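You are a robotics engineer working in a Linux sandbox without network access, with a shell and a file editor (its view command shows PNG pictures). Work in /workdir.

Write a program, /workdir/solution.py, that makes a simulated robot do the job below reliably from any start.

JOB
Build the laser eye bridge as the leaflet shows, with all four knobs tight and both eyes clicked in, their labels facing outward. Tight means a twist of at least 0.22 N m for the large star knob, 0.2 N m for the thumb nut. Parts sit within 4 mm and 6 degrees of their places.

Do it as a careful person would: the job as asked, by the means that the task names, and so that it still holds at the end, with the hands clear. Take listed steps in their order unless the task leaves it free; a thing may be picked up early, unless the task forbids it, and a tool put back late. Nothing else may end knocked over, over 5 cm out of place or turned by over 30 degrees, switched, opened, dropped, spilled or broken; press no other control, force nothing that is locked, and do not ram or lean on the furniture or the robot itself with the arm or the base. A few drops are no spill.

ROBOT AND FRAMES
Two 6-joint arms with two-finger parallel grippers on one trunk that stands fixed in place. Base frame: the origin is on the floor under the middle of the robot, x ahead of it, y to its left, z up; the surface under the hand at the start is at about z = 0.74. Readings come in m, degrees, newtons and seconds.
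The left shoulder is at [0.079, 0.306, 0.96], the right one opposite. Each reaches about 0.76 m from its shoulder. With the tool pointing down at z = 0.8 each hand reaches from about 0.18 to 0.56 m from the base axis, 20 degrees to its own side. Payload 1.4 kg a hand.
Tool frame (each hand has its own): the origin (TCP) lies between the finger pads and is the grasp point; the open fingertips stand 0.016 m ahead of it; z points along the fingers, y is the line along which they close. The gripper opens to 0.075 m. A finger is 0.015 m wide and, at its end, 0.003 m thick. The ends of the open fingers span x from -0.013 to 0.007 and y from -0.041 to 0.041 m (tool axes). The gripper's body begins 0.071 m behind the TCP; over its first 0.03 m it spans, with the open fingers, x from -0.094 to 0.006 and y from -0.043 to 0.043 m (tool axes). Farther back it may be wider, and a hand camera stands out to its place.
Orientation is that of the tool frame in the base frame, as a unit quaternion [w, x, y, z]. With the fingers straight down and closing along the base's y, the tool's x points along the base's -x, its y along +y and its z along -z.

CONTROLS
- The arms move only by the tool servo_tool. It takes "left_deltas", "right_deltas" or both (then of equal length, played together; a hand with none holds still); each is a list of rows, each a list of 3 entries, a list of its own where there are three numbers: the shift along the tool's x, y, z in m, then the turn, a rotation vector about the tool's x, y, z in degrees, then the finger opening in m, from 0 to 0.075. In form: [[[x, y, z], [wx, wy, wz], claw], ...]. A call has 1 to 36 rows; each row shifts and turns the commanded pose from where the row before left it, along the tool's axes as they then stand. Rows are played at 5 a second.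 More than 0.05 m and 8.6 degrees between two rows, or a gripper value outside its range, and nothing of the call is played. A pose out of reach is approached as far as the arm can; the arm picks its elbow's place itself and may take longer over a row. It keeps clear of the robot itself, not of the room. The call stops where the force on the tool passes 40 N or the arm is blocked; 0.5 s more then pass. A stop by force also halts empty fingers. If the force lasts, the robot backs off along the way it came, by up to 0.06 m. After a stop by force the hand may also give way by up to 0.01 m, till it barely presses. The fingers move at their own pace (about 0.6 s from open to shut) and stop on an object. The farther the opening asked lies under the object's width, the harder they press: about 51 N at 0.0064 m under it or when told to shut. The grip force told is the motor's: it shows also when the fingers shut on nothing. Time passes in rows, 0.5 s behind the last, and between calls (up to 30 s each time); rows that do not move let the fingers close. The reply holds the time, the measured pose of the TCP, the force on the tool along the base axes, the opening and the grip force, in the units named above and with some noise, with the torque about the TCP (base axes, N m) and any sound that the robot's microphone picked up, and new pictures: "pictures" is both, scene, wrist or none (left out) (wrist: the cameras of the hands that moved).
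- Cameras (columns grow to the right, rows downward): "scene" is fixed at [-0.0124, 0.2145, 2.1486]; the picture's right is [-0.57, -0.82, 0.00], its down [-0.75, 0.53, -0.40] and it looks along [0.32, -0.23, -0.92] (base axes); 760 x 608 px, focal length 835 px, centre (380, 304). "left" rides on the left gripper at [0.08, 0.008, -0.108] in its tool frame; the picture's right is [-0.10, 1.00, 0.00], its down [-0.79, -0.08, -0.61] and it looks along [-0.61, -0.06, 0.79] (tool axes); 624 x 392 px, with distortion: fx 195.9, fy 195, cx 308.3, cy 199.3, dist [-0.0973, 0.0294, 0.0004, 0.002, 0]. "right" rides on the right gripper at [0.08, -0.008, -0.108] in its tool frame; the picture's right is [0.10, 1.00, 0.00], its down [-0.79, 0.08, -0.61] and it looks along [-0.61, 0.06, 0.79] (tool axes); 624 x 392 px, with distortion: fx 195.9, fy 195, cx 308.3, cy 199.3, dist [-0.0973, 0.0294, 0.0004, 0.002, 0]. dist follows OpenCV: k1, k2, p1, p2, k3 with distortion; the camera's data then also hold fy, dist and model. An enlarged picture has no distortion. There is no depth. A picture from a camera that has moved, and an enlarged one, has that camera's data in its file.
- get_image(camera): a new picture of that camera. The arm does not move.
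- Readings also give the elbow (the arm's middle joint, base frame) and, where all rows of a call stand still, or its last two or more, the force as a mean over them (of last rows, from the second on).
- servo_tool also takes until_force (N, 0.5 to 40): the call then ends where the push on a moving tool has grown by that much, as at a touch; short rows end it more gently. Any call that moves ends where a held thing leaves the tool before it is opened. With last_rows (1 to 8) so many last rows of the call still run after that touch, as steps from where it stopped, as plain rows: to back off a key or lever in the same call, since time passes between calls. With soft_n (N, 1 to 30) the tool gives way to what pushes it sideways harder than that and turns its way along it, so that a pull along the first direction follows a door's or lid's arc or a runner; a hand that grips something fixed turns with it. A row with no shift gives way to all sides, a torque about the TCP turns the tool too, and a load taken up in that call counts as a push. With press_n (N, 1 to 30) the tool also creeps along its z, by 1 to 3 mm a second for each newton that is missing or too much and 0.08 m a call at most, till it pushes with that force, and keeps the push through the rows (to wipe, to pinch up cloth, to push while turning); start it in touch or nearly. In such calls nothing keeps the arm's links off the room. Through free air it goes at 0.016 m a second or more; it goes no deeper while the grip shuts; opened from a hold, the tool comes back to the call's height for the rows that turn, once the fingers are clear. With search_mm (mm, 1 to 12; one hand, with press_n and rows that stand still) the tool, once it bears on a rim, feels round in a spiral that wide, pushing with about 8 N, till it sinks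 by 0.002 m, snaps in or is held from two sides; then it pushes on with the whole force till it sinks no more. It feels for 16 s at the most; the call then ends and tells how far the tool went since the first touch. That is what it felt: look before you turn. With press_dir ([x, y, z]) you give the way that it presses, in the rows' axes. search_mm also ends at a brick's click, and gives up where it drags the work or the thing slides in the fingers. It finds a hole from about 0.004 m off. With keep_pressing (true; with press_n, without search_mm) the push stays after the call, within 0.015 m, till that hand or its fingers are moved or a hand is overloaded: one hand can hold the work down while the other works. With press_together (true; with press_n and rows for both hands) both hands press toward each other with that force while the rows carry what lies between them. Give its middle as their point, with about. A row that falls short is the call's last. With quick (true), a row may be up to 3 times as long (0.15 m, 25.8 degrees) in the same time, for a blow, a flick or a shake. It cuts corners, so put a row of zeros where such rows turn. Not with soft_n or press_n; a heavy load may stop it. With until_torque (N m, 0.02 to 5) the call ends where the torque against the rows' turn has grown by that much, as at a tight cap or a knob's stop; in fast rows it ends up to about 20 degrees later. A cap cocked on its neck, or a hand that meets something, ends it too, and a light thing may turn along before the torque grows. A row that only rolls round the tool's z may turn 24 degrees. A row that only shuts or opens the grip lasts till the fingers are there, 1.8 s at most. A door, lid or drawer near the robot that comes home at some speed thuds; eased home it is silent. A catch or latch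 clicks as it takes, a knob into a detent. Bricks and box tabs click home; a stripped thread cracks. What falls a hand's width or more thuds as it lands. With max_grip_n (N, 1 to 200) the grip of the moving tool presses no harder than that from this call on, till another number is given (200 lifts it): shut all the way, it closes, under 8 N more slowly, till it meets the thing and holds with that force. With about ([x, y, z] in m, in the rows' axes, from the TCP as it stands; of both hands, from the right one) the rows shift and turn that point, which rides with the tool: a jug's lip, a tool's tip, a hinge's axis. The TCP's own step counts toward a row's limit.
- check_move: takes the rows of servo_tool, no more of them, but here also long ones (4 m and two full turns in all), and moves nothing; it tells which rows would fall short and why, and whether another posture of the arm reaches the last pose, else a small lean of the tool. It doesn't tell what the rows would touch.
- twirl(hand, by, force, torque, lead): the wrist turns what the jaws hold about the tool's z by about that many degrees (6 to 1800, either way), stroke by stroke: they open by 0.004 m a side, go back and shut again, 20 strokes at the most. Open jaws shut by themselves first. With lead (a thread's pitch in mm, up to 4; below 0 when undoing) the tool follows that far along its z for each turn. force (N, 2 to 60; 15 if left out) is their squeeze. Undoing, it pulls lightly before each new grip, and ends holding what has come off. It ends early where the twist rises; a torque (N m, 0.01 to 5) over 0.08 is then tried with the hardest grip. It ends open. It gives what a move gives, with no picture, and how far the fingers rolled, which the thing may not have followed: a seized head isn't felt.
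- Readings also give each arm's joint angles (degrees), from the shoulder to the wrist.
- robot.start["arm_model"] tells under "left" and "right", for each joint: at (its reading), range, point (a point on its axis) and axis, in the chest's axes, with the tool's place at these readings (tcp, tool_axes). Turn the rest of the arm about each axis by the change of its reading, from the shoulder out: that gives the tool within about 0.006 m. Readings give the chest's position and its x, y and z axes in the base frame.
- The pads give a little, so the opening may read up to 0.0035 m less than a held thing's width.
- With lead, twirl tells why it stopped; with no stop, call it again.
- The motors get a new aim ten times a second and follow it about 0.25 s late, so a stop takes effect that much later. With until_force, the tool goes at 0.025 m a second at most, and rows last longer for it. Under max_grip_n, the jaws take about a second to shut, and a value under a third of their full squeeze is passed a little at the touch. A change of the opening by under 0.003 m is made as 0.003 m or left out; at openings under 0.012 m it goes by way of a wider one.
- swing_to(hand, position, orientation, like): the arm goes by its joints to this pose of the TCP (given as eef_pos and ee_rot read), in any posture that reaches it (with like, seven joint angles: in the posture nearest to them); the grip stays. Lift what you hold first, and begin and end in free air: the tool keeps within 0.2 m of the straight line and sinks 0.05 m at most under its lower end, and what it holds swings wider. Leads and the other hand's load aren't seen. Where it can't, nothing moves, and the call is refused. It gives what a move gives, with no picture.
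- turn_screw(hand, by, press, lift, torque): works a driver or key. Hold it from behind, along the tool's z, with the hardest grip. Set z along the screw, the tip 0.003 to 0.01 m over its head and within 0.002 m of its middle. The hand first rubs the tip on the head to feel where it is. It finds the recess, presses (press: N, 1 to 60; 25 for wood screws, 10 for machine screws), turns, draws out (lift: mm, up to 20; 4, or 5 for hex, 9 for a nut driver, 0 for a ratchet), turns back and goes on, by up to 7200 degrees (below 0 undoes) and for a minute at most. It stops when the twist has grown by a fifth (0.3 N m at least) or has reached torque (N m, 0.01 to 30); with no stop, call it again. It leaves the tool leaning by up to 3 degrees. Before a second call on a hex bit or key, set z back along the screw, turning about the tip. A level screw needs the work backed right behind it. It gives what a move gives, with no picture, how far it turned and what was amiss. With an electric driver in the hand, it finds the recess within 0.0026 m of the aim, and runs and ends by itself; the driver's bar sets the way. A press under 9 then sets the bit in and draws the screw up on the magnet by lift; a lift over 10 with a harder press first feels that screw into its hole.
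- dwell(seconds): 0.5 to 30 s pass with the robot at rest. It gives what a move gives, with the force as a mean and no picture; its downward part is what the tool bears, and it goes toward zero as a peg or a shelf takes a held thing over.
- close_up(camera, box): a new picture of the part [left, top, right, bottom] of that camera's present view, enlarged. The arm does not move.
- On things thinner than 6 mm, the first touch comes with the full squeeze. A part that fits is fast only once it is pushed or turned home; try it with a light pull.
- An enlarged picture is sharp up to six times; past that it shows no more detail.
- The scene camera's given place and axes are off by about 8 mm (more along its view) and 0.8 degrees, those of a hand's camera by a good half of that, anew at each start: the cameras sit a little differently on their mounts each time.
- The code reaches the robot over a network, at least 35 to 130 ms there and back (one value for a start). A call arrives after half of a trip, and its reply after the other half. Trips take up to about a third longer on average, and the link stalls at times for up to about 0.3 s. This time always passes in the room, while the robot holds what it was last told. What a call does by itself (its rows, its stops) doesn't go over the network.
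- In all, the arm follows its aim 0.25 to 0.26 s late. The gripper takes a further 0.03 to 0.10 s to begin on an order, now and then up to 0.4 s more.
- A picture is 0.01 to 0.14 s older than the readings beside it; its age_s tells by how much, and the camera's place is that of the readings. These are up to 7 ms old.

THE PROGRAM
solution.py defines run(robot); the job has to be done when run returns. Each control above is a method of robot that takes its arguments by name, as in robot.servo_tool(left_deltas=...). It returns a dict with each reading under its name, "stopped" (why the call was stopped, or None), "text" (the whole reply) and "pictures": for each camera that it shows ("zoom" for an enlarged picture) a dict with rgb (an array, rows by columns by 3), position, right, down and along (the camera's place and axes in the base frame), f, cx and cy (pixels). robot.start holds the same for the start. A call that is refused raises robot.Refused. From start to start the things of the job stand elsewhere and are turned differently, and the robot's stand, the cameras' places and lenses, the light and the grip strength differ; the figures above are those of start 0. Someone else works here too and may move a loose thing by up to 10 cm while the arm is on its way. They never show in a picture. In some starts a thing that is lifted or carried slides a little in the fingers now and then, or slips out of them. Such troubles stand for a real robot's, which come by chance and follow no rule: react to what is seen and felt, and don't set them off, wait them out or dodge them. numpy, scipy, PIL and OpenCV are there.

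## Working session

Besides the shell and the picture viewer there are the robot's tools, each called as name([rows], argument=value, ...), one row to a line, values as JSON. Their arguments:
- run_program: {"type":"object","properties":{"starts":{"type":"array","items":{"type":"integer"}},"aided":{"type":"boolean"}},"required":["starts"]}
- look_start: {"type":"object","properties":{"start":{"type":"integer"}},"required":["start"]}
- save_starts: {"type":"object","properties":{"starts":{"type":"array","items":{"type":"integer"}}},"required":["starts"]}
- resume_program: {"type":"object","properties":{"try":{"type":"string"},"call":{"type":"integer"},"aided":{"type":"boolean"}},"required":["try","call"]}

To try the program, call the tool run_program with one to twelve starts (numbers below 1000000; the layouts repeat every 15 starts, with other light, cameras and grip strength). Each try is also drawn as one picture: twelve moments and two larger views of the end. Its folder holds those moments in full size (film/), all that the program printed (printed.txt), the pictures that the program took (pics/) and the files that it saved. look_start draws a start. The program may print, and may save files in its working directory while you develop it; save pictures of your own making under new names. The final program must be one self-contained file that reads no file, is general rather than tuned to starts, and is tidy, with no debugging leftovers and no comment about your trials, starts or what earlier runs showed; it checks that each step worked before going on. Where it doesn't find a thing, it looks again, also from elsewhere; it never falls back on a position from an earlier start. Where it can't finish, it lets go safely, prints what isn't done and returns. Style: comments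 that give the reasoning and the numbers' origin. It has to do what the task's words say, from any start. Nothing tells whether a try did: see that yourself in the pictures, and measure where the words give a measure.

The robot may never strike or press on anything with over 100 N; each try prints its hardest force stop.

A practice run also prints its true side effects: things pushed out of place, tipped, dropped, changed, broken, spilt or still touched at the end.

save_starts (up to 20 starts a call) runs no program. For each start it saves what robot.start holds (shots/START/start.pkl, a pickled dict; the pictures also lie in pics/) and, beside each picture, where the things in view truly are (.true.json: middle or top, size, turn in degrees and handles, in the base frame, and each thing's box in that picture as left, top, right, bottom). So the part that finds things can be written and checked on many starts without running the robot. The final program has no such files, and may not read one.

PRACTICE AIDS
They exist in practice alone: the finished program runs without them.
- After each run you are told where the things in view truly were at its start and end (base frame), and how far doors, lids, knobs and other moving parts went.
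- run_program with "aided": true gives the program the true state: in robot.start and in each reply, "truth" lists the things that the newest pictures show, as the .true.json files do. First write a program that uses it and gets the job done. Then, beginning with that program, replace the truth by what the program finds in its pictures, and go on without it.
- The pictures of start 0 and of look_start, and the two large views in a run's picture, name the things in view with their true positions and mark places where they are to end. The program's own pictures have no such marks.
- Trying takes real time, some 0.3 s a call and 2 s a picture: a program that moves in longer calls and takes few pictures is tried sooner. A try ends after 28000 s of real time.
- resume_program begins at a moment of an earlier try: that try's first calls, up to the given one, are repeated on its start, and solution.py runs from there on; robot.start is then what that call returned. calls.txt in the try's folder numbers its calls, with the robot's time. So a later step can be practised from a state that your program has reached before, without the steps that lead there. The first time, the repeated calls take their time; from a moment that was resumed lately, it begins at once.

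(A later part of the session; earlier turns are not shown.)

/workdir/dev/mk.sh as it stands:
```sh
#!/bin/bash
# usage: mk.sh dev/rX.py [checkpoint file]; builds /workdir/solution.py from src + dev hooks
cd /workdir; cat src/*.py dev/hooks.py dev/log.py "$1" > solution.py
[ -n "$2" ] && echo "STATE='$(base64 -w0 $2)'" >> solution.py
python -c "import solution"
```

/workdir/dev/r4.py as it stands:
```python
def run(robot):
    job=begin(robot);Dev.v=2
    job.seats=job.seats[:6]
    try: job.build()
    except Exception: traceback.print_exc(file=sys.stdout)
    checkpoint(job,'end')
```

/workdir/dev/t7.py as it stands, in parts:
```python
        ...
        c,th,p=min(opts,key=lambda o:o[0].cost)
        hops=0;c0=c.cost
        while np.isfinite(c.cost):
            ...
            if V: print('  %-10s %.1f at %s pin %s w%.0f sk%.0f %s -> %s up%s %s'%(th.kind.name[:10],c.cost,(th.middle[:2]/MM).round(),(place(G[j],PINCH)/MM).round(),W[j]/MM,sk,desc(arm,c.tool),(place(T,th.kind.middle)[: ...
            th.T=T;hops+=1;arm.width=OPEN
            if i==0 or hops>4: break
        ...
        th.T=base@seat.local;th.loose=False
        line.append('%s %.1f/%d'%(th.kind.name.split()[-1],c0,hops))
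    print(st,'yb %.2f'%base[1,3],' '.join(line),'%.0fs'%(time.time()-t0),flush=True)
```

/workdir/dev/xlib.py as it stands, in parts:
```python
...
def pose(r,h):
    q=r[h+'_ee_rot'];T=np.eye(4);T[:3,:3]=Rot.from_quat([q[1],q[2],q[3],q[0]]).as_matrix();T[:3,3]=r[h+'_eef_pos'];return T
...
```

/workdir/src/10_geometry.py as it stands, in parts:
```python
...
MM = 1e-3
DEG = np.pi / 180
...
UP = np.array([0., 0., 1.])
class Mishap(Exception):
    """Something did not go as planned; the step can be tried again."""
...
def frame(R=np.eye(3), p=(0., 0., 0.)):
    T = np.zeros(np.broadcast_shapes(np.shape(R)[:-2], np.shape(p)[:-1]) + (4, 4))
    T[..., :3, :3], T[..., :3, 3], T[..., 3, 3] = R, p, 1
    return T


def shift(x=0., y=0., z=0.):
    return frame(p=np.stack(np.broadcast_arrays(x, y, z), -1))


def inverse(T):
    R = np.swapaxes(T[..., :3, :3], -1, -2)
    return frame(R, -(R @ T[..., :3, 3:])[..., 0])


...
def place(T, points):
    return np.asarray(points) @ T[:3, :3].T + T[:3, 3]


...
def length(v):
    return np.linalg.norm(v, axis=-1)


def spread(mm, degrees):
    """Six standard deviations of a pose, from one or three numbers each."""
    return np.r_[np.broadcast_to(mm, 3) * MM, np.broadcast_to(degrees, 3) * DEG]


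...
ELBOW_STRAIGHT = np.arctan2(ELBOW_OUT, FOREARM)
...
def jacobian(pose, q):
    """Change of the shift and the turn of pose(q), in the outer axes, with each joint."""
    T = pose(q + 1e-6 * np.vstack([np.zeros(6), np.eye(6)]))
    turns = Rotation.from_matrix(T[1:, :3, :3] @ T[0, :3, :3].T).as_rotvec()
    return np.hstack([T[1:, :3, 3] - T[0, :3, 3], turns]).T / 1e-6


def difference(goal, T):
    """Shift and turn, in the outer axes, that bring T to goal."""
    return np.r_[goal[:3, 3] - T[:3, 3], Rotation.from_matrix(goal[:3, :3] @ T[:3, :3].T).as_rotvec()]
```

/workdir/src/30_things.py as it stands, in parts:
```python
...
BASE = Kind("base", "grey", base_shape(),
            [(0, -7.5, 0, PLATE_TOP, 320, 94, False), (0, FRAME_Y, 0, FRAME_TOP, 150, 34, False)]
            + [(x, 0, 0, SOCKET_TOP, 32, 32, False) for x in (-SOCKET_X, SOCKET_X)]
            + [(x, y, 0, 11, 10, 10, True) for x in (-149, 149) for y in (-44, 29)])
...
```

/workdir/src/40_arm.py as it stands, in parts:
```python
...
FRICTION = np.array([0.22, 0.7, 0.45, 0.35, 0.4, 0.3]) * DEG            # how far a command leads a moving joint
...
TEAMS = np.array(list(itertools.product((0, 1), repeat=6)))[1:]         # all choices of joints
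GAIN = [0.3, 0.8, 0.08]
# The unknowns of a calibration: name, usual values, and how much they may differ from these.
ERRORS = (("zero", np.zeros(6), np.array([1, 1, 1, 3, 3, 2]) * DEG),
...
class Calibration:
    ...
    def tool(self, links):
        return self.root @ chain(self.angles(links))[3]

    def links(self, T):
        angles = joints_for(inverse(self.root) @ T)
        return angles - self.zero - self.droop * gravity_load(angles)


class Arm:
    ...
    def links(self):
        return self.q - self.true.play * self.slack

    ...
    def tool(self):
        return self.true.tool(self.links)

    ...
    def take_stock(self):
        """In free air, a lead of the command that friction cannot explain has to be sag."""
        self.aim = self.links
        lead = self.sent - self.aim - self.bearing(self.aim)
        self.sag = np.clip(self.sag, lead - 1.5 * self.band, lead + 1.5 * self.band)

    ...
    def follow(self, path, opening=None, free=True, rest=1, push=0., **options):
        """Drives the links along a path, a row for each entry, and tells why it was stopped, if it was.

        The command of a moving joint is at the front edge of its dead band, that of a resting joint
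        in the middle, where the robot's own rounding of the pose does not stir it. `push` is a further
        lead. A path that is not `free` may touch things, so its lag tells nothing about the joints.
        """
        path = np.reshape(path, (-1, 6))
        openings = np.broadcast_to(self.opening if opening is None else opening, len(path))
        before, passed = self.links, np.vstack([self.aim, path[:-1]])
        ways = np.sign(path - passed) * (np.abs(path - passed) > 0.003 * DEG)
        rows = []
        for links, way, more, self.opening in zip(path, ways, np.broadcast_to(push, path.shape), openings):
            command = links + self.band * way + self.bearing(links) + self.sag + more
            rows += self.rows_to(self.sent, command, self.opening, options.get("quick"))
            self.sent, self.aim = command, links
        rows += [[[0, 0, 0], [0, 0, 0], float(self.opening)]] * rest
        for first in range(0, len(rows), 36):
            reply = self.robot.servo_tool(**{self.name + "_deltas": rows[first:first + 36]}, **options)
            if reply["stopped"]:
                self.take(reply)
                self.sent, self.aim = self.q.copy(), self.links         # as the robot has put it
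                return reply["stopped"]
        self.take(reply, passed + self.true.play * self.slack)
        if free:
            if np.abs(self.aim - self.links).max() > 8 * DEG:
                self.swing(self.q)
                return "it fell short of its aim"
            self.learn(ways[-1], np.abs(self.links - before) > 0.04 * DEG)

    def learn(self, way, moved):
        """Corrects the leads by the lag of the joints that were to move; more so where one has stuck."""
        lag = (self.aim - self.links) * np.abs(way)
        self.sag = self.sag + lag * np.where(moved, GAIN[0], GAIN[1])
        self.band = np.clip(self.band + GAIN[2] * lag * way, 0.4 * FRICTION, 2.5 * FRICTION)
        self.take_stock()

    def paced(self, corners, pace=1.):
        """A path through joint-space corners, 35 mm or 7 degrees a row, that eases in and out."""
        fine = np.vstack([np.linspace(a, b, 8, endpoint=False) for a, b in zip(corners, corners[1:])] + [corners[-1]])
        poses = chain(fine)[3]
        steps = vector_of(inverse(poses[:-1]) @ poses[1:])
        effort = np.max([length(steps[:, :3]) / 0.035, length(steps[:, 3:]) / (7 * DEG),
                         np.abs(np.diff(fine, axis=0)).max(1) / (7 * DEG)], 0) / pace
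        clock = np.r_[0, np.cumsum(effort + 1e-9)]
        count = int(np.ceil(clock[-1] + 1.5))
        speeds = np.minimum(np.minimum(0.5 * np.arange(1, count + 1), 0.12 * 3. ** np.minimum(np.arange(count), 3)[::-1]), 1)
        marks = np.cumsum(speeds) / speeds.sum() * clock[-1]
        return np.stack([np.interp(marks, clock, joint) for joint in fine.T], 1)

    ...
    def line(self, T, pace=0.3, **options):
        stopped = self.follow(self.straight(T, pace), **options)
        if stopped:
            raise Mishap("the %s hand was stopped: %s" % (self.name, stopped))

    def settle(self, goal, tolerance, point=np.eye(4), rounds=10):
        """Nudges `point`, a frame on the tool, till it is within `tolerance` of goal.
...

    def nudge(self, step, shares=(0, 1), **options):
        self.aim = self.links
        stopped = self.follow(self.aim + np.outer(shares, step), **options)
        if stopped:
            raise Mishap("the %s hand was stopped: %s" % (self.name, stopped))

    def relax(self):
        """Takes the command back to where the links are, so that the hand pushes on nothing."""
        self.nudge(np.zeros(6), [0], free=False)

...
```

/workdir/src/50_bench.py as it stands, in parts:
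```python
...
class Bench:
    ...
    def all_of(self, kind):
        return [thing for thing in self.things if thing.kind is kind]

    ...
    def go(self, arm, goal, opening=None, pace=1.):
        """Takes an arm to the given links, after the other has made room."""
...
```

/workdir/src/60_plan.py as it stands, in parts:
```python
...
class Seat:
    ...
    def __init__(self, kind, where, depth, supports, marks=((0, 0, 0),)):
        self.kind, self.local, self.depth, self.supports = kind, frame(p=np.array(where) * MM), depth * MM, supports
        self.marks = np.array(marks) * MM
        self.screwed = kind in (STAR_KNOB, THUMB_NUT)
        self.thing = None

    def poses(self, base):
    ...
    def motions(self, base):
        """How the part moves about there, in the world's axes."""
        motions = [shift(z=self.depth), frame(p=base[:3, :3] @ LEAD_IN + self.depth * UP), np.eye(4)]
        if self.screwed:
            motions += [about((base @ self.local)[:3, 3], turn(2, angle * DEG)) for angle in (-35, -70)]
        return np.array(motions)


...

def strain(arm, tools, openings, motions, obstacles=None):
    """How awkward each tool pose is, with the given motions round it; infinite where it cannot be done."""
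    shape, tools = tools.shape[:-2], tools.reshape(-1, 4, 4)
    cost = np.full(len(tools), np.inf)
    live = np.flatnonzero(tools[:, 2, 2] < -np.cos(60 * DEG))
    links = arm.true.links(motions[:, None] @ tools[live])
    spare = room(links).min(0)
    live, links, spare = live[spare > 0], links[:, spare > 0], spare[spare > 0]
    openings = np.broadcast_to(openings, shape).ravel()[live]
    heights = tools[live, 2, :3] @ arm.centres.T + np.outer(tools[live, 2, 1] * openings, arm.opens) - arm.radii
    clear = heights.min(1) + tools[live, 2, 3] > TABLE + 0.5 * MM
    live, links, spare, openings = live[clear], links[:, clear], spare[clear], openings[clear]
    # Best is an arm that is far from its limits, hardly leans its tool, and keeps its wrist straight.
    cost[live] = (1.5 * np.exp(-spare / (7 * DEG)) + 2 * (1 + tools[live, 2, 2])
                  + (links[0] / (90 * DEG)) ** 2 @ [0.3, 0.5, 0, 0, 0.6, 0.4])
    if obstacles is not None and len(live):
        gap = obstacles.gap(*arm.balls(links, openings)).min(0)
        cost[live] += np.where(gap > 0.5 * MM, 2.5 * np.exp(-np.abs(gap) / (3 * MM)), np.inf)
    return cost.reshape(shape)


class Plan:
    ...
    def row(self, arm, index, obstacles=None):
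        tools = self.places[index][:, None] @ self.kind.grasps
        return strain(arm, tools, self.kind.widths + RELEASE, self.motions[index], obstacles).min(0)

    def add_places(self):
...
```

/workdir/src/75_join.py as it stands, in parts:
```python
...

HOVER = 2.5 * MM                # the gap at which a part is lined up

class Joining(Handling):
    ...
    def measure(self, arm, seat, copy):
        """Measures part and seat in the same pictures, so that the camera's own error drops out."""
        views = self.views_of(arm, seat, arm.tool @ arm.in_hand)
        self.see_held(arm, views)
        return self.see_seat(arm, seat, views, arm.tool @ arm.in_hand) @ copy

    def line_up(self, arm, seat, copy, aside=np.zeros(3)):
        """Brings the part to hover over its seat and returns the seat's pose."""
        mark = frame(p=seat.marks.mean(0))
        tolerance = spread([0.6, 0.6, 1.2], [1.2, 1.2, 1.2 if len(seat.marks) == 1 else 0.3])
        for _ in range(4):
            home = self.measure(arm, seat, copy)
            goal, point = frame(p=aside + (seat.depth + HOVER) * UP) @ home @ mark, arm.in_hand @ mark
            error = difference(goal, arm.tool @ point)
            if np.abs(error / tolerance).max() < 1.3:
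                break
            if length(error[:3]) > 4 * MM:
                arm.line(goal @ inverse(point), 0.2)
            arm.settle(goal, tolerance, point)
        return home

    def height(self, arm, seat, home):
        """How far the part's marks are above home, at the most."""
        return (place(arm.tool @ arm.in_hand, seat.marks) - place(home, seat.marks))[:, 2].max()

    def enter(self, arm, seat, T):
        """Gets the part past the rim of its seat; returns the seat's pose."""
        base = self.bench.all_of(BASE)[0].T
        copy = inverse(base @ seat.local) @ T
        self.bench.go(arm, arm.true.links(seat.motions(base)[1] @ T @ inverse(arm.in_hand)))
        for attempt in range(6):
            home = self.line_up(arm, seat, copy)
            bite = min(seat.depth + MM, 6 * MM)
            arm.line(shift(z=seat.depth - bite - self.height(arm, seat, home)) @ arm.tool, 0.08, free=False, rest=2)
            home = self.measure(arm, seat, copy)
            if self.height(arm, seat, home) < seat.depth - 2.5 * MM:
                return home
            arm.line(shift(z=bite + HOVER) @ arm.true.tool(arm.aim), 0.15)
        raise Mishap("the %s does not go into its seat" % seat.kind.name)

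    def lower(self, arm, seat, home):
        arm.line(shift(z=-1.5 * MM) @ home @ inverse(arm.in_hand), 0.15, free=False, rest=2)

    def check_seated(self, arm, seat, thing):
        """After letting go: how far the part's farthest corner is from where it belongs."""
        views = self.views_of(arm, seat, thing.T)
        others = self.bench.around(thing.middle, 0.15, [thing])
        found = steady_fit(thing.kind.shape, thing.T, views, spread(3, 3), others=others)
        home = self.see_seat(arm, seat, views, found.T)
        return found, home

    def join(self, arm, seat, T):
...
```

```bash
cd /workdir && grep -E "RESULT|posture" runs/015_start0/printed.txt; grep " line " runs/015_start0/printed.txt | cut -c1-90 | head -14; head -90 runs/015_start0/detail.txt | cut -c7-150
```

```text
posture [-30.26  23.33 109.08  -9.41   8.38   4.98]
RESULT (0, 1) [(10, False), (1, True), (4, True), (6, True), (0, True), (7, True), (5, True)]
RESULT (1,) [(4, True), (5, True), (3, True), (0, True), (2, True), (2, True), (1, True)]
posture [-52.41  66.95  33.23  24.53  -9.64  -8.65]
[188 c113 6s]    line  err [-3.22 2.79 -8.66 | 0.83 1.05 -0.00] F [-2.1, 0.0, -1.1] sag [ 
[201 c124 22s]    line  err [-1.68 1.39 -4.32 | 0.17 0.18 0.07] F [4.0, -1.9, -2.3] sag [ 
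[204 c126 25s]    line  err [-2.19 1.45 -2.54 | 0.50 0.40 -0.15] F [-3.5, 2.7, -2.1] sag [
[210 c131 32s]    line  err [-0.15 0.56 -1.70 | 0.05 0.17 0.33] F [-2.9, 2.4, -2.1] sag [ 
[218 c138 43s]    line  err [-0.19 0.07 0.71 | -0.09 -0.45 -0.12] F [4.1, -1.7, -3.3] sag 
[219 c139 44s]    line  err [0.08 2.25 -2.23 | 0.41 0.31 0.32] F [-4.2, 1.8, -0.4] sag [ 0
[229 c147 55s]    line  err [-0.74 -0.05 -1.82 | 0.21 0.10 -0.17] F [4.6, -2.1, -3.2] sag 
[236 c153 63s]    line  err [1.39 0.25 0.40 | 0.06 -0.28 0.57] F [0.7, -1.7, -4.2] sag [ 0
[241 c158 69s]    line  err [1.74 -1.52 3.28 | -0.21 -0.52 -0.09] F [0.8, -0.1, -0.6] sag 
[248 c164 77s]    line  err [0.44 0.25 3.00 | 0.02 -0.30 -0.00] F [-4.3, 1.3, -2.0] sag [ 
[252 c168 83s]    line  err [-0.14 -0.23 -0.01 | 0.16 -0.19 0.01] F [-4.7, 1.7, -2.4] sag 
[254 c169 85s]    line  err [0.96 -0.31 0.23 | -0.04 -0.21 -0.09] F [6.4, -4.2, -3.8] sag 
[257 c172 89s]    line  err [0.46 -0.49 -0.18 | -0.11 0.07 -0.12] F [3.9, -1.2, -3.5] sag 
[261 c175 93s]    line  err [-0.92 0.78 -0.06 | 0.10 0.17 0.03] F [-4.1, 1.4, -2.2] sag [ 
step [0.   0.66 0.   1.02 0.   0.56] got [ 0.    0.41 -0.54  1.17  0.32  0.37] sag [ 0.07 -0.46 -0.64 -0.26  0.56 -0.12] band [0.37 0.87 0.5  0.
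step [0.   0.46 0.   0.51 0.   0.8 ] got [ 0.    0.34 -0.52  0.5   0.25  0.88] sag [ 0.07 -0.42 -0.64 -0.26  0.56 -0.15] band [0.37 0.88 0.5  0.
step [ 0.    0.31  0.    0.62 -0.64 -0.82] got [ 0.02  0.29 -0.41  0.7  -0.5  -1.17] sag [ 0.07 -0.42 -0.64 -0.29  0.51 -0.04] band [0.37 0.88 0
step [0.   0.19 0.   0.41 0.   0.53] got [ 0.    0.04 -0.32 -0.04  0.44  0.5 ] sag [ 0.07 -0.3  -0.64  0.07  0.51 -0.03] band [0.37 0.89 0.5  0.
step [ 0.    0.26  0.    0.85 -0.47  0.  ] got [ 0.    0.24 -0.44  1.14 -0.23  0.  ] sag [ 0.07 -0.29 -0.64 -0.02  0.44 -0.03] band [0.37 0.89 0
step [0.   0.19 0.   0.25 0.   0.42] got [ 0.    0.12 -0.45  0.21  0.41  0.45] sag [ 0.07 -0.27 -0.64 -0.01  0.44 -0.04] band [0.37 0.9  0.5  0.
step [ 0.    0.24  0.    0.58 -0.43  0.  ] got [ 0.    0.23 -0.13  0.2  -0.3  -0.02] sag [ 0.07 -0.27 -0.64  0.19  0.41 -0.04] band [0.37 0.9  0
step [0.   0.   0.   0.59 0.   0.22] got [-0.02 -0.03 -0.    0.22  0.21  0.18] sag [ 0.07 -0.27 -0.64  0.34  0.41 -0.03] band [0.37 0.9  0.5  0.
step [ 0.    0.    0.    0.39 -0.31  0.  ] got [ 0.04  0.   -0.37  1.01 -0.33  0.01] sag [ 0.07 -0.27 -0.64  0.16  0.41 -0.03] band [0.37 0.9  0
step [ 0.    0.    0.    0.    0.   -0.21] got [-0.03 -0.03 -0.01 -0.03  0.01 -0.1 ] sag [ 0.07 -0.27 -0.64  0.16  0.41 -0.06] band [0.37 0.9  0

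step [0.   0.39 0.   0.33 0.   0.22] got [0.   0.49 0.03 0.09 0.01 0.22] sag [ 0.07 -0.26 -0.21 -0.15  0.39 -0.06] band [0.37 0.88 0.56 0.42 0.4

step [0.   0.   0.   0.78 0.   0.27] got [ 0.   -0.03 -0.01  0.9   0.18  0.35] sag [ 0.06 -0.27 -0.13 -0.06  0.36  0.  ] band [0.37 0.88 0.54 0.
step [0.   0.   0.   0.   0.   0.28] got [-0.02 -0.01 -0.01  0.    0.15  0.22] sag [ 0.06 -0.27 -0.13 -0.06  0.36  0.02] band [0.37 0.88 0.54 0.
step [0.   0.   0.   0.   0.   0.43] got [ 0.   -0.    0.01 -0.    0.09  0.17] sag [ 0.06 -0.27 -0.13 -0.06  0.36  0.1 ] band [0.37 0.88 0.54 0.
step [ 0.    0.    0.    0.   -0.24  0.  ] got [ 0.    0.   -0.01  0.02 -0.14 -0.01] sag [ 0.06 -0.27 -0.13 -0.06  0.33  0.1 ] band [0.37 0.88 0

step [0.   0.22 0.   0.   0.   0.15] got [ 0.    0.06 -0.   -0.05  0.02  0.26] sag [ 0.05 -0.18 -0.09 -0.09  0.26 -0.01] band [0.37 0.9  0.53 0.
step [0.   0.21 0.   0.   0.   0.  ] got [ 0.    0.16  0.03 -0.22  0.21 -0.01] sag [ 0.05 -0.17 -0.09 -0.09  0.26 -0.01] band [0.37 0.91 0.53 0.
step [0.   0.   0.   0.28 0.   0.34] got [ 0.   -0.03 -0.05  0.27  0.11  0.28] sag [ 0.05 -0.17 -0.09 -0.09  0.26  0.01] band [0.37 0.91 0.53 0.
step [ 0.    0.    0.    0.   -0.6  -0.88] got [ 0.   -0.02  0.01 -0.   -0.8  -0.93] sag [ 0.05 -0.17 -0.09 -0.09  0.32  0.03] band [0.37 0.91 0
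step [ 0.    0.    0.    0.    0.   -0.32] got [ 0.    0.04 -0.01 -0.    0.2  -0.27] sag [ 0.05 -0.17 -0.09 -0.09  0.32  0.01] band [0.37 0.91 0
step [0.   0.   0.   0.   0.   0.33] got [ 0.   -0.    0.02 -0.01  0.    0.34] sag [ 0.05 -0.17 -0.09 -0.09  0.32  0.01] band [0.37 0.91 0.53 0.


step [0.   0.   0.   0.49 0.   1.13] got [ 0.   -0.01 -0.07  0.12  0.1   1.09] sag [ 0.09 -0.31  0.05 -0.24  0.23  0.09] band [0.39 0.94 0.57 0.
step [ 0.    0.    0.    0.45 -0.58 -0.85] got [ 0.   -0.    0.    0.47 -0.7  -0.62] sag [ 0.09 -0.31  0.05 -0.25  0.26  0.02] band [0.39 0.94 0
step [ 0.    0.    0.    0.    0.   -0.44] got [ 0.    0.   -0.03 -0.18  0.21 -0.31] sag [ 0.09 -0.31  0.05 -0.25  0.26 -0.02] band [0.39 0.94 0
step [0.   0.23 0.   0.   0.   0.22] got [-0.02  0.12  0.02 -0.15  0.02  0.29] sag [ 0.09 -0.28  0.05 -0.25  0.26 -0.04] band [0.39 0.95 0.57 0.
step [0.   0.   0.   0.23 0.   0.  ] got [ 0.01  0.    0.03  0.11  0.12 -0.11] sag [ 0.09 -0.28  0.05 -0.21  0.26 -0.04] band [0.39 0.95 0.57 0.
step [0.   0.   0.   0.   0.   0.33] got [ 0.   -0.03  0.02 -0.06  0.17  0.21] sag [ 0.09 -0.28  0.05 -0.21  0.26 -0.01] band [0.39 0.95 0.57 0.
step [ 0.    0.    0.    0.   -0.64 -0.77] got [-0.   -0.01 -0.02  0.02 -0.65 -0.79] sag [ 0.09 -0.28  0.05 -0.21  0.27 -0.  ] band [0.39 0.95 0

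step [ 0.    0.25  0.    0.    0.   -0.11] got [ 0.03  0.17  0.05 -0.35  0.04 -0.23] sag [ 0.07 -0.22  0.08 -0.22  0.27  0.09] band [0.39 0.94 0
step [0.   0.   0.   0.37 0.   0.  ] got [0.   0.   0.02 0.12 0.25 0.01] sag [ 0.07 -0.22  0.08 -0.15  0.27  0.09] band [0.39 0.94 0.58 0.51 0.4
step [0.   0.   0.   0.24 0.   0.54] got [ 0.01 -0.   -0.04  0.6   0.05  0.62] sag [ 0.07 -0.22  0.08 -0.25  0.27  0.06] band [0.39 0.94 0.58 0.
step [ 0.    0.    0.   -0.28  0.    0.  ] got [ 0.    0.02 -0.04 -0.27  0.22  0.  ] sag [ 0.07 -0.22  0.08 -0.26  0.27  0.06] band [0.39 0.94 0
step [0.   0.   0.   0.   0.   0.39] got [ 0.   -0.01  0.04 -0.1  -0.02  0.32] sag [ 0.07 -0.22  0.08 -0.26  0.27  0.08] band [0.39 0.94 0.58 0.

step [ 0.    0.    0.   -0.25  0.    0.59] got [ 0.    0.   -0.01 -0.99  0.01  0.59] sag [ 0.04 -0.2   0.08 -0.12  0.08  0.  ] band [0.38 0.94 0
step [0.   0.   0.   0.75 0.   0.  ] got [ 0.01  0.02  0.03  0.29 -0.01 -0.08] sag [ 0.04 -0.2   0.08  0.1   0.08  0.  ] band [0.38 0.94 0.58 0.
step [0.   0.   0.   0.38 0.   0.  ] got [-0.01  0.04 -0.    0.18 -0.04 -0.05] sag [ 0.04 -0.2   0.08  0.16  0.08  0.  ] band [0.38 0.94 0.58 0.
step [0.   0.   0.   0.17 0.   0.  ] got [-0.01 -0.01  0.01  0.03  0.01 -0.01] sag [ 0.04 -0.2   0.08  0.27  0.08  0.  ] band [0.38 0.94 0.58 0.

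step [ 0.   -0.21  0.   -0.54  0.    0.  ] got [ 0.   -0.04 -0.07 -0.13  0.01  0.01] sag [ 0.02 -0.28 -0.02  0.09  0.07  0.03] band [0.39 0.94 0
step [ 0.    0.    0.   -0.44  0.   -0.09] got [ 0.    0.03  0.07 -0.3  -0.03  0.01] sag [ 0.02 -0.28 -0.02  0.05  0.07 -0.05] band [0.39 0.94 0
step [ 0.   -0.28  0.    0.    0.   -0.12] got [ 0.   -0.52 -0.03 -0.11  0.01 -0.24] sag [ 0.02 -0.21 -0.02  0.05  0.07 -0.01] band [0.39 0.92 0
step [0.   0.35 0.   0.   0.   0.  ] got [ 0.    0.14  0.07 -0.02  0.05  0.02] sag [ 0.02 -0.15 -0.02  0.05  0.07 -0.01] band [0.39 0.94 0.55 0.
step [0.   0.14 0.   0.   0.   0.19] got [-0.02 -0.   -0.01  0.09  0.03  0.3 ] sag [ 0.02 -0.03 -0.02  0.05  0.07 -0.05] band [0.39 0.95 0.55 0.

step [ 0.   -0.31  0.    0.    0.    0.33] got [ 0.   -0.08 -0.1   0.19 -0.11  0.43] sag [ 0.03 -0.21 -0.04  0.11  0.04 -0.04] band [0.39 0.94 0
step [ 0.   -0.25  0.    0.    0.   -0.28] got [ 0.01 -0.14 -0.    0.1   0.02 -0.23] sag [ 0.03 -0.24 -0.04  0.11  0.04 -0.05] band [0.39 0.95 0
step [ 0.   -0.18  0.    0.    0.    0.  ] got [-0.02 -0.18  0.03  0.02 -0.04  0.03] sag [ 0.03 -0.24 -0.04  0.11  0.04 -0.05] band [0.39 0.95 0


step [ 0.    0.    0.   -0.25  0.    0.16] got [ 0.    0.   -0.   -0.37 -0.09  0.21] sag [-0.   -0.22 -0.04  0.05 -0.02 -0.03] band [0.38 0.94 0
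step [ 0.    0.    0.    0.    0.   -0.28] got [-0.   -0.01 -0.   -0.02 -0.   -0.2 ] sag [-0.   -0.22 -0.04  0.05 -0.02 -0.05] band [0.38 0.94 0

step [ 0.    0.    0.    0.    0.   -0.15] got [ 0.01  0.02  0.02 -0.1  -0.21 -0.18] sag [ 0.01 -0.17 -0.09  0.06  0.05 -0.04] band [0.38 0.93 0
step [ 0.    0.    0.    0.    0.   -0.43] got [ 0.   -0.01 -0.01 -0.01 -0.   -0.61] sag [ 0.01 -0.17 -0.09  0.06  0.05  0.01] band [0.38 0.93 0

step [0.   0.   0.   0.29 0.   0.  ] got [ 0.   -0.01  0.03  0.39  0.   -0.01] sag [ 0.02 -0.22 -0.06  0.1   0.05  0.01] band [0.38 0.91 0.52 0.

step [ 0.    0.    0.    0.27  0.   -0.38] got [ 0.    0.59 -0.48  1.08  0.   -0.41] sag [ 0.   -0.02 -0.74  0.46  0.08 -0.01] band [0.38 0.97 0
step [ 0.   -0.28  0.   -0.57  0.    0.  ] got [-0.01  0.06 -3.6   1.04  0.08  0.13] sag [ 0.   -0.12  1.96 -0.64  0.08 -0.01] band [0.38 1.   0
step [0.   1.32 0.   0.7  0.   0.  ] got [ 0.    2.35 -0.59  1.47  0.03  0.04] sag [ 0.   -0.43  1.96 -0.88  0.08 -0.01] band [0.38 0.91 0.6  0.
step [ 0.   -0.73  0.   -0.46  0.    0.  ] got [-0.   -0.18  0.87 -1.16 -0.02 -0.03] sag [ 0.   -0.6   1.96 -0.67  0.08 -0.01] band [0.38 0.96 0
step [ 0.   -0.88  0.    0.    0.    0.17] got [ 0.   -0.6   0.18  0.25  0.    0.24] sag [ 0.   -0.68  1.96 -0.67  0.08 -0.03] band [0.38 0.98 0
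step [ 0.   -0.44  0.   -0.22  0.    0.  ] got [ 0.   -1.19  1.41 -1.56  0.02 -0.06] sag [ 0.   -0.45  1.46 -0.26  0.08 -0.03] band [0.38 0.92 0
step [0.   0.   0.   0.54 0.   0.  ] got [ 0.    0.16  0.62  0.67  0.19 -0.08] sag [ 0.   -0.45  1.46 -0.3   0.08 -0.03] band [0.38 0.92 0.6  0.
step [ 0.   -0.36  0.   -0.61  0.    0.41] got [ 0.   -0.04 -0.03 -0.31  0.09  0.43] sag [ 0.   -0.71  1.46 -0.41  0.08 -0.04] band [0.38 0.94 0
step [ 0.   -0.31  0.   -0.3   0.    0.16] got [ 0.   -0.66  0.24 -0.76  0.01 -0.03] sag [ 0.   -0.61  1.46 -0.27  0.08  0.11] band [0.38 0.92 0
step [0.   0.24 0.   0.3  0.   0.21] got [0.   0.89 0.38 0.98 0.   0.52] sag [ 0.   -0.8   1.46 -0.47  0.08  0.02] band [0.38 0.86 0.6  0.31 0.3

step [ 0.   -0.62  0.   -0.59  0.   -0.49] got [ 0.   -0.7  -0.01 -0.61  0.11 -0.51] sag [-0.01 -0.65  0.44 -0.19  0.08 -0.01] band [0.38 0.82 0

step [0.   0.35 0.   0.39 0.   0.71] got [0.   0.03 0.44 0.63 0.19 0.81] sag [ 0.   -0.32  0.5  -0.09  0.06  0.08] band [0.38 0.87 0.41 0.24 0.3
step [ 0.    0.    0.   -0.47  0.    0.25] got [ 0.    0.02  0.12 -0.25  0.    0.29] sag [ 0.   -0.32  0.5  -0.18  0.06  0.07] band [0.38 0.87 0
step [ 0.    0.    0.   -0.37  0.    0.  ] got [ 0.03  0.06 -0.52 -0.42  0.01 -0.  ] sag [ 0.   -0.32  0.5  -0.17  0.06  0.07] band [0.38 0.87 0
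step [ 0.    0.22  0.    0.39  0.   -0.21] got [ 0.    0.07  0.28  0.09 -0.01 -0.2 ] sag [ 0.   -0.28  0.5  -0.01  0.06  0.06] band [0.38 0.88 0

step [ 0.   -0.52  0.   -0.38  0.   -0.25] got [ 0.   -0.26 -0.23 -0.72  0.21 -0.29] sag [ 0.02 -0.53  0.53 -0.23  0.14  0.06] band [0.38 0.95 0
step [0.   0.   0.   0.33 0.   0.45] got [ 0.   -0.04 -0.08  0.6   0.11  0.32] sag [ 0.02 -0.53  0.53 -0.31  0.14  0.09] band [0.38 0.95 0.41 0.
step [ 0.    0.    0.    0.   -0.41 -0.51] got [ 0.02  0.    0.07 -0.19 -0.28 -0.54] sag [ 0.02 -0.53  0.53 -0.31  0.1   0.1 ] band [0.38 0.95 0
```

```bash
cd /workdir && python - <<'EOF'
s=open('src/40_arm.py').read()
a=s.index('    def learn(self');b=s.index('    def paced(')
s=s[:a]+'''    def learn(self, way, moved):
        """Corrects the leads: where a joint has moved, the command is at the edge of its dead band."""
        lag = self.aim - self.links
        stirred = (way == 0) * np.sign(moved) * (np.abs(moved) > 0.1 * DEG)
        surprise = lag * np.abs(way) + (lag * np.abs(stirred) - self.band * stirred)
        self.sag = self.sag + surprise * np.where(np.abs(moved) > 0.04 * DEG, 0.3, 0.8)
        self.band = np.clip(self.band + 0.08 * surprise * (way + stirred), 0.4 * FRICTION, 2 * FRICTION)
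        self.take_stock()

'''+s[b:]
s=s.replace("self.learn(ways[-1], np.abs(self.links - before) > 0.04 * DEG)","self.learn(ways[-1], self.links - before)")
s=s.replace("GAIN = [0.3, 0.8, 0.08]\n","")
s=s.replace("shares=(0, 1)","shares=(1,)")
open('src/40_arm.py','w').write(s)
s=open('src/60_plan.py').read()
s=s.replace("def strain(arm, tools, openings, motions, obstacles=None):","def strain(arm, tools, openings, motions, obstacles=None, fine=False):")
s=s.replace("-np.cos(60 * DEG)","-np.cos(68 * DEG)")
s=s.replace("""@ [0.3, 0.5, 0, 0, 0.6, 0.4])
""","""@ [0.3, 0.5, 0, 0, 0.6, 0.4])
    # The straighter the elbow, the more a millimetre's rounding of the command stirs the joints.
    bend = links[0, :, 2] - ELBOW_STRAIGHT
    cost[live] += (np.maximum(70 * DEG - bend, 0) / (12 * DEG if fine else 25 * DEG)) ** 2
""")
s=s.replace("self.motions[index], obstacles).min(0)","self.motions[index], obstacles, index == 0).min(0)")
s=s.replace("self.motions[index], obstacles)\n","self.motions[index], obstacles, index == 0)\n")
open('src/60_plan.py','w').write(s)
s=open('dev/t7.py').read()
s=s.replace("hops=0;c0=c.cost","hops=0;c0=c.cost;j3=[]")
s=s.replace("            th.T=T;hops+=1","            j3.append('%d>%d'%(arm.true.links(c.tool)[2]/DEG,arm.true.links(T@G[j])[2]/DEG))\n            th.T=T;hops+=1")
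s=s.replace("line.append('%s %.1f/%d'%(th.kind.name.split()[-1],c0,hops))","line.append('%s %.0f[%s]'%(th.kind.name.split()[-1],c0,' '.join(j3)))")
open('dev/t7.py','w').write(s)
EOF
(python dev/t7.py 0 1 2 3 4 5 6 7 > /tmp/a.txt 2>&1 &  python dev/t7.py 8 9 10 11 12 13 14 > /tmp/b.txt 2>&1; wait); cat /tmp/a.txt /tmp/b.txt
```

```text
0 yb -0.10 strip 3[94>78] post 6[90>64] post 1[72>94] spacer 2[74>118] spacer 2[117>91] bar 2[71>101] knob 4[54>125] knob 7[52>106] hanger 4[121>112] hanger 4[106>73] nut 1[104>84] nut 2[112>82] eye 13[44>89 106>97] eye 14[74>101 94>121 120>82] 47s
1 yb 0.00 strip 5[73>90] post 2[83>83] post 1[78>108] spacer 4[107>73] spacer 8[41>117] bar 3[109>82] knob 1[105>84] knob 1[124>84] hanger 6[59>86] hanger 8[86>119 107>102] nut 3[134>76] nut 2[92>88] eye 10[59>110 79>87] eye 15[59>92 116>107 79>87] 53s
2 yb 0.00 strip 4[135>74] post 2[83>83] post 1[78>108] spacer 1[99>91] spacer 1[81>98] bar 3[71>97] knob 5[127>70] knob 1[113>84] hanger 3[101>102] hanger 11[52>115 122>96] nut 2[86>95] nut 1[102>88] eye 8[77>107 79>87] eye 9[137>121 123>87] 52s
3 yb 0.05 strip 4[119>77] post 2[86>85] post 1[77>111] spacer 1[106>92] spacer 1[88>88] bar 3[77>88] knob 3[88>77] knob 2[126>96] hanger 7[95>85] hanger 14[50>126 87>111] nut 2[122>80] nut 2[117>79] eye 13[54>104 86>85] eye 13[62>109 79>97] 49s
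4 yb 0.00 strip 8[111>102 117>78] post 2[83>83] post 1[78>108] spacer 4[116>73] spacer 2[74>83] bar 3[82>90] knob 1[107>84] knob 17[29>81 108>84] hanger 3[111>96] hanger 4[95>75] nut 3[128>76] nut 2[111>80] eye 8[108>91 127>87] eye 15[71>111 115>109 79>87] 55s
5 yb 0.10 strip 9[48>91] post 2[81>87] post 1[74>114] spacer 2[99>89] spacer 2[110>83] bar 3[91>86] knob 2[123>82] knob 1[75>84] hanger 3[91>83] hanger 6[108>64] nut 1[101>82] nut 2[72>101] eye 8[84>88 117>89] eye 11[74>124 116>90] 44s
6 yb -0.05 strip 16[56>117 113>78] post 3[96>81] post 1[76>101] spacer 1[108>88] spacer 3[64>112] bar 2[78>86] knob 5[92>99 105>89] knob 3[66>84] hanger 3[117>105] hanger 11[53>110 101>95] nut 1[100>87] nut 2[109>86] eye 9[68>99 120>90] eye 13[85>109 116>107 86>85] 51s
7 yb -0.05 strip 5[137>73] post 3[96>81] post 1[76>101] spacer 3[65>117] spacer 1[103>92] bar 3[68>90] knob 1[92>89] knob 1[127>84] hanger 3[129>105] hanger 4[66>93] nut 6[96>63] nut 2[126>86] eye 13[121>105 120>89 106>90] eye 13[78>113 116>107 86>85] 37s
8 yb 0.10 strip 6[113>70] post 2[81>87] post 1[74>114] spacer 2[70>89] spacer 2[73>84] bar 3[124>86] knob 1[90>83] knob 6[46>93] hanger 3[122>83] hanger 8[78>112 91>118] nut 1[106>82] nut 5[54>120] eye 13[38>89 113>89] eye 15[88>108 115>89 106>97] 61s
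9 yb 0.10 strip 3[76>86] post 2[81>87] post 1[74>114] spacer 2[84>89] spacer 2[109>83] bar 4[83>86] knob 3[93>82] knob 10[38>122] hanger 6[102>83] hanger 8[81>118 99>118] nut 1[124>82] nut 1[126>84] eye 8[75>97 111>89] eye 8[73>121 116>90] 49s
no leaflet 10 0.4827586206896552
10 yb 0.10 strip 5[89>76] post 2[81>87] post 1[74>114] spacer 2[105>89] spacer 1[75>106] bar 3[81>86] knob 2[121>82] knob 3[63>114] hanger 4[133>77] hanger 8[111>112] nut 2[128>82] nut 2[69>94] eye 8[104>117 122>82] eye 9[101>121 116>90] 41s
11 yb -0.05 strip 3[130>74] post 3[96>81] post 1[76>101] spacer 1[80>88] spacer 4[84>86] bar 3[72>100] knob 7[63>125 125>81] knob 2[72>107] hanger 4[106>76] hanger 13[53>119 87>91] nut 1[102>87] nut 2[126>78] eye 7[108>89 106>90] eye 13[81>113 116>107 86>85] 59s
12 yb 0.10 strip 8[81>126 76>86] post 2[81>87] post 1[74>114] spacer 2[117>89] spacer 1[108>92] bar 3[80>84] knob 2[73>83] knob 11[44>103 121>84] hanger 5[128>83] hanger 7[53>64] nut 2[70>98] nut 2[135>84] eye 8[120>99 81>89] eye 17[67>77 124>99 81>104] 56s
13 yb 0.00 strip 7[50>84] post 2[83>83] post 1[78>108] spacer 4[98>73] spacer 1[123>91] bar 2[81>84] knob 1[103>84] knob 5[63>99] hanger 6[74>96] hanger 8[112>112 118>102] nut 1[97>86] nut 3[116>109] eye 13[108>114 98>107 79>87] eye 14[75>124 96>121 123>87] 58s
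14 yb -0.10 strip 6[52>91] post 6[90>64] post 1[72>94] spacer 1[121>92] spacer 1[81>91] bar 3[73>107] knob 1[128>85] knob 2[87>82] hanger 4[129>112] hanger 3[128>98] nut 6[76>101 114>84] nut 14[35>81 113>81] eye 8[74>89 106>97] eye 13[78>109 117>89 113>89] 51s
```

```bash
cd /workdir && python - <<'EOF'
s=open('src/75_join.py').read()
a=s.index('    def line_up(self');b=s.index('    def check_seated(')
s=s[:a]+'''    def line_up(self, arm, seat, copy, aside=np.zeros(3)):
        """Brings the part to hover where a turn of the shoulder alone takes it onto its seat; returns the seat's pose."""
        mark = frame(p=seat.marks.mean(0))
        for _ in range(5):
            home = self.measure(arm, seat, copy)
            point = arm.in_hand @ mark
            touch = arm.true.links(frame(p=aside + seat.depth * UP) @ home @ inverse(arm.in_hand))
            goal = arm.true.tool(touch - HOVER * arm.dip(point)) @ point
            error = difference(goal, arm.tool @ point)
            if np.abs(error / seat.tolerance).max() < 1.2:
                break
            if length(error[:3]) > 4 * MM:
                arm.line(goal @ inverse(point), 0.2)
            arm.settle(goal, seat.tolerance, point)
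        return home

    def height(self, arm, seat, home):
        """How far the part's marks are above home, at the most."""
        return (place(arm.tool @ arm.in_hand, seat.marks) - place(home, seat.marks))[:, 2].max()

    def enter(self, arm, seat, T):
        """Gets the part past the rim of its seat; returns the seat's pose."""
        base = self.bench.all_of(BASE)[0].T
        copy = inverse(base @ seat.local) @ T
        self.bench.go(arm, arm.true.links(seat.motions(base)[1] @ T @ inverse(arm.in_hand)))
        for attempt in range(6):
            home = self.line_up(arm, seat, copy)
            way = (self.height(arm, seat, home) - seat.depth + BITE) * arm.dip(arm.in_hand)
            above = arm.links
            arm.nudge(way, np.linspace(0, 1, 7)[1:], free=False, rest=2)
            home = self.measure(arm, seat, copy)
            if self.height(arm, seat, home) < seat.depth - 3 * MM:
                return home
            arm.line(shift(z=2 * MM) @ arm.true.tool(above), 0.15)
        raise Mishap("the %s does not go into its seat" % seat.kind.name)

    def lower(self, arm, seat, home):
        arm.aim = arm.links
        arm.line(shift(z=-2 * MM) @ home @ inverse(arm.in_hand), 0.15, free=False, rest=2)

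'''+s[b:]
s=s.replace("HOVER = 2.5 * MM                # the gap at which a part is lined up","HOVER = 4 * MM                  # the gap at which a part is lined up\nBITE = 8 * MM                   # how far past the rim it is then sent; on the rim that makes 1 or 2 N")
open('src/75_join.py','w').write(s)
s=open('src/40_arm.py').read()
s=s.replace('''    def relax(self):''','''    def dip(self, point):
        """The turn of the shoulder that lowers a frame on the tool, for each metre."""
        return np.array([0, -1 / jacobian(lambda links: self.true.tool(links) @ point, self.links)[2, 1], 0, 0, 0, 0])

    def relax(self):''')
open('src/40_arm.py','w').write(s)
s=open('src/60_plan.py').read()
s=s.replace("""        self.thing = None
""","""        # How well the part is lined up. The gaps are 1.5 mm a side at the least, counting the chamfers.
        twist = 0.3 if len(marks) > 1 else 20 if len(kind.copies) > 4 else 1.5
        self.tolerance = spread([0.6, 0.6, 1.5], [1.3, 1.3, twist])
        self.thing = None
""")
open('src/60_plan.py','w').write(s)
EOF
dev/mk.sh dev/r4.py runs/010_start0/ck0100.bin
```

```text
(no output)
```

resume_program(try="010_start0", call=100)

```text
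start 0: the program ran to its end; ended at 204 s after 29 calls; force stops 0; side effects: none; picture: runs/016_start0/film.png
truly, at the start (base frame, m): cross bar middle [0.665, -0.28, 0.754], turned -100.0 degrees; bridge post middle [0.63, 0.22, 0.823], turned -90.0 degrees; height spacer middle [0.45, 0.337, 0.749], turned -55.0 degrees; sensor hanger middle [0.31, -0.345, 0.769], turned -74.0 degrees; bridge post middle [0.63, 0.16, 0.823], turned -90.0 degrees; height spacer middle [0.31, 0.256, 0.749], turned -21.0 degrees; sensor hanger middle [0.319, -0.466, 0.769], turned -38.0 degrees; reflector strip middle [0.45, -0.437, 0.748], turned -104.0 degrees; large star knob middle [0.672, 0.023, 0.753], turned 63.0 degrees; thumb nut middle [0.553, 0.244, 0.753], turned -95.0 degrees; laser eye middle [0.558, -0.557, 0.748], turned -10.0 degrees; large star knob middle [0.461, 0.251, 0.753], turned 108.0 degrees; thumb nut middle [0.309, 0.096, 0.753], turned -121.0 degrees; laser eye middle [0.414, -0.272, 0.748], turned -101.0 degrees
truly, at the end (base frame, m): cross bar middle [0.665, -0.28, 0.754], turned -100.0 degrees; bridge post middle [0.505, -0.225, 0.827], turned -90.0 degrees; height spacer middle [0.45, 0.337, 0.749], turned -55.0 degrees; sensor hanger middle [0.31, -0.345, 0.769], turned -74.0 degrees; bridge post middle [0.63, 0.16, 0.823], turned -90.0 degrees; height spacer middle [0.31, 0.256, 0.749], turned -21.0 degrees; sensor hanger middle [0.319, -0.466, 0.769], turned -38.0 degrees; reflector strip middle [0.482, -0.1, 0.756], turned 90.0 degrees; large star knob middle [0.672, 0.023, 0.753], turned 63.0 degrees; thumb nut middle [0.553, 0.244, 0.753], turned -95.0 degrees; laser eye middle [0.558, -0.557, 0.748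], turned -10.0 degrees; large star knob middle [0.461, 0.251, 0.753], turned 108.0 degrees; laser eye middle [0.414, -0.272, 0.748], turned -101.0 degrees; leaflet middle [0.827, -0.016, 0.873], turned -94.0 degrees
02] pic 41
[194 c120 51s]     fit seat q 0.98 n 506 [0.61 -0.23 0.51 | -0.18 0.09 -0.08] pic 43
[194 c120 51s]   measure: part-home [0.96 -0.77 32.08 | 0.15 0.48 -0.29] depth 28.0 seat-nominal [0.61 -0.23 0.51 | -0.18 0.09 -0.08]
[197 c123 54s]     fit post q 0.99 n 232 [0.06 -0.11 -1.98 | -0.74 -0.59 -0.04] pic 45
[197 c123 54s]     fit seat q 0.97 n 493 [0.77 0.01 0.25 | -0.16 0.05 -0.08] pic 47
[197 c123 54s]   measure: part-home [0.10 0.03 23.80 | -0.28 0.19 -0.35] depth 28.0 seat-nominal [0.77 0.01 0.25 | -0.16 0.05 -0.08]
[199 c124 57s]    line False err [-3.32 4.64 -23.95 | 1.99 1.45 0.06] F [-2.9, 4.1, 4.3] sag [ 0.08 -0.02  0.14 -0.45 -0.02 -0.03]
[202 c126 59s]    grip 30.2 -> 30.4 0.0 moved [3.80 -4.83 10.35 | -1.91 -1.57 -0.01]
[204 c127 60s]    line  err [0.53 0.99 4.51 | -0.26 -0.42 0.34] F [-0.6, 0.6, -2.7] sag [ 0.08 -0.21  0.3  -0.56 -0.25 -0.03]
[204 c129 61s]     fit post q 0.99 n 320 [-1.78 -0.92 1.20 | 0.17 0.10 -0.07] pic 49
[204 c129 61s]     fit seat q 0.00 n 0 [0.00 0.00 0.00 | 0.00 0.00 0.00] pic 51
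Traceback (most recent call last):
  File "solution.py", line 2068, in run
    try: job.build()
         ~~~~~~~~~^^
  File "solution.py", line 1966, in build
    self.advance(seat)
    ~~~~~~~~~~~~^^^^^^
  File "solution.py", line 1996, in <lambda>
    h=lambda *a,**k:g(f,*a,**k)
                    ~^^^^^^^^^^
  File "solution.py", line 2059, in _
    checkpoint(self,seat.kind.name+(' held' if self.holder() else ''));return f(self,seat)
                                                                              ~^^^^^^^^^^^
  File "solution.py", line 1953, in advance
    self.hands.join(arm, seat, T)
    ~~~~~~~~~~~~~~~^^^^^^^^^^^^^^
  File "solution.py", line 1918, in join
    found, home = self.check_seated(arm, seat, thing)
                  ~~~~~~~~~~~~~~~~~^^^^^^^^^^^^^^^^^^
  File "solution.py", line 1996, in <lambda>
    h=lambda *a,**k:g(f,*a,**k)
                    ~^^^^^^^^^^
  File "solution.py", line 2056, in _
    r=f(self,arm,seat,th);d=min((difference(r[0].T,r[1]@C) for C in seat.kind.copies),key=lambda d:length(d[3:])+10*length(d[:3]));log('  SEATED',seat.kind.name,'q %.2f'%r[0].quality,ds(d));return r
  File "solution.py", line 1909, in check_seated
    home = self.see_seat(arm, seat, views, found.T)
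  File "solution.py", line 1847, in see_seat
    raise Mishap("the seat of the %s cannot be made out" % seat.kind.name)
<run_path>.Mishap: the seat of the post cannot be made out
[204 c129 61s] === checkpoint 129 end
```

```bash
cd /workdir && cat > dev/sh.py <<'EOF'
# usage: sh.py run n1 n2 ... -> /workdir/v.png sheet of d-pictures
import sys,cv2,numpy as np,glob
r=glob.glob('/workdir/runs/%s*'%sys.argv[1])[0];I=[]
for a in sys.argv[2:]:
    ns=range(int(a.split('-')[0]),int(a.split('-')[1])+1) if '-' in a else [int(a)]
    for n in ns:
        im=cv2.imread('%s/d%04d.jpg'%(r,n))
        if im is not None: I.append(cv2.resize(im,(624,392),interpolation=cv2.INTER_AREA))
c=2 if len(I)<=4 else 3
while len(I)%c: I.append(0*I[0])
cv2.imwrite('/workdir/v.png',np.vstack([np.hstack(I[i:i+c]) for i in range(0,len(I),c)]))
EOF
cut -c1-170 runs/016_start0/printed.txt | head -40; python dev/sh.py 016 41 42 45 46 49 50
```

```text
[163 c100 24s] === checkpoint 100 post
[163 c100 25s] PICK post [625.38 222.08 809.3 ] left cost 4.5 tilt 65 open 37 pinch [ 0. -0. 88.]
[170 c101 29s]   go right [-52.   5.  96.  69.  -1.  -7.] err [ 0.07 -0.29 -0.11  0.05  0.1  -0.02] 7s
[172 c102 29s]    grip 37.0 -> 36.9 0.1 moved [0.19 0.04 -0.17 | -0.14 -0.17 0.09]
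[178 c103 32s]   go left [  3.  42.  93. -10.  47.  29.] err [ 0.15  0.34 -0.82  0.27 -0.08  0.08] 15s
[178 c104 33s]     fit post q 0.90 n 138 [-0.26 -0.87 -0.47 | -0.01 0.23 -1.42] pic 29
[180 c105 34s]    line  err [0.37 0.35 1.19 | -0.02 -0.17 -0.06] F [-1.0, 1.0, 2.3] sag [ 0.12  0.13 -0.08  0.12 -0.03  0.04]
[180 c106 35s]     fit post q 0.94 n 134 [0.23 -0.18 -0.57 | -0.02 -0.06 0.35] pic 30
[181 c107 35s]    line  err [-0.37 -0.37 0.98 | -0.14 -0.21 -0.13] F [0.1, 0.9, 2.3] sag [ 0.12  0.08 -0.    0.02  0.03  0.03]
[181 c107 35s]    settle [-0.37 -0.37 0.98 | -0.14 -0.21 -0.13] -> [-0.37 -0.37 0.98 | -0.14 -0.21 -0.13] True 0
[181 c108 36s]     fit post q 0.91 n 120 [0.12 -1.04 -0.14 | -0.11 -0.11 2.37] pic 31
[183 c109 37s]    grip 0.0 -> 18.2 51.1 moved [0.11 0.04 0.17 | -0.23 -0.09 0.23]
[185 c110 39s]    line  err [0.81 -0.13 5.93 | -0.06 -0.65 -0.11] F [1.1, -0.6, -4.6] sag [ 0.12 -0.09 -0.01  0.01  0.21  0.03]
[185 c111 39s]     fit post q 0.90 n 135 [0.86 -2.09 1.60 | -3.03 -2.21 -0.00] pic 32
[185 c111 39s]   picked True moved [0.09 -2.09 -1.18 | -0.13 0.05 1.30] in hand pinch [-2.42 -1.95 84.91]
[185 c111 39s] === checkpoint 111 post held
[191 c112 45s]   go left [-51.  57.  63.  -5.  -1.  -1.] err [-0.01 -0.19 -0.17  0.23  0.27  0.15] 6s
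[191 c114 46s]     fit post q 0.86 n 188 [-2.37 3.14 1.88 | 2.85 2.16 0.85] pic 33
[191 c114 46s]     fit seat q 0.98 n 539 [0.82 0.24 0.67 | -0.12 0.09 0.04] pic 35
[191 c114 46s]   measure: part-home [-11.75 2.14 41.39 | 2.93 2.07 0.40] depth 28.0 seat-nominal [0.82 0.24 0.67 | -0.12 0.09 0.04]
[193 c115 48s]    line  err [-0.16 -0.42 -1.27 | -0.09 -0.30 0.32] F [-0.9, 0.2, -1.8] sag [ 0.08 -0.01  0.14 -0.46 -0.02 -0.02]
[193 c115 48s]    settle [0.31 -0.53 -1.25 | -0.09 -0.30 0.32] -> [0.31 -0.53 -1.25 | -0.09 -0.30 0.32] True 0
[193 c117 49s]     fit post q 0.86 n 208 [-0.04 0.13 0.04 | 0.23 0.21 0.01] pic 37
[193 c117 49s]     fit seat q 0.98 n 504 [0.61 -0.29 0.70 | -0.18 0.06 -0.04] pic 39
[193 c117 49s]   measure: part-home [0.48 0.39 33.25 | 0.16 0.33 -0.35] depth 28.0 seat-nominal [0.61 -0.29 0.70 | -0.18 0.06 -0.04]
[194 c118 50s]    settle [0.18 -1.21 -1.25 | -0.42 -0.55 0.35] -> [-0.26 0.01 -0.01 | -0.10 -0.59 0.21] True 1
[194 c120 51s]     fit post q 0.85 n 206 [-0.00 -0.00 0.27 | 0.22 0.13 -0.02] pic 41
[194 c120 51s]     fit seat q 0.98 n 506 [0.61 -0.23 0.51 | -0.18 0.09 -0.08] pic 43
[194 c120 51s]   measure: part-home [0.96 -0.77 32.08 | 0.15 0.48 -0.29] depth 28.0 seat-nominal [0.61 -0.23 0.51 | -0.18 0.09 -0.08]
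[197 c123 54s]     fit post q 0.99 n 232 [0.06 -0.11 -1.98 | -0.74 -0.59 -0.04] pic 45
[197 c123 54s]     fit seat q 0.97 n 493 [0.77 0.01 0.25 | -0.16 0.05 -0.08] pic 47
[197 c123 54s]   measure: part-home [0.10 0.03 23.80 | -0.28 0.19 -0.35] depth 28.0 seat-nominal [0.77 0.01 0.25 | -0.16 0.05 -0.08]
[199 c124 57s]    line False err [-3.32 4.64 -23.95 | 1.99 1.45 0.06] F [-2.9, 4.1, 4.3] sag [ 0.08 -0.02  0.14 -0.45 -0.02 -0.03]
[202 c126 59s]    grip 30.2 -> 30.4 0.0 moved [3.80 -4.83 10.35 | -1.91 -1.57 -0.01]
[204 c127 60s]    line  err [0.53 0.99 4.51 | -0.26 -0.42 0.34] F [-0.6, 0.6, -2.7] sag [ 0.08 -0.21  0.3  -0.56 -0.25 -0.03]
[204 c129 61s]     fit post q 0.99 n 320 [-1.78 -0.92 1.20 | 0.17 0.10 -0.07] pic 49
[204 c129 61s]     fit seat q 0.00 n 0 [0.00 0.00 0.00 | 0.00 0.00 0.00] pic 51
Traceback (most recent call last):
  File "solution.py", line 2068, in run
    try: job.build()
```

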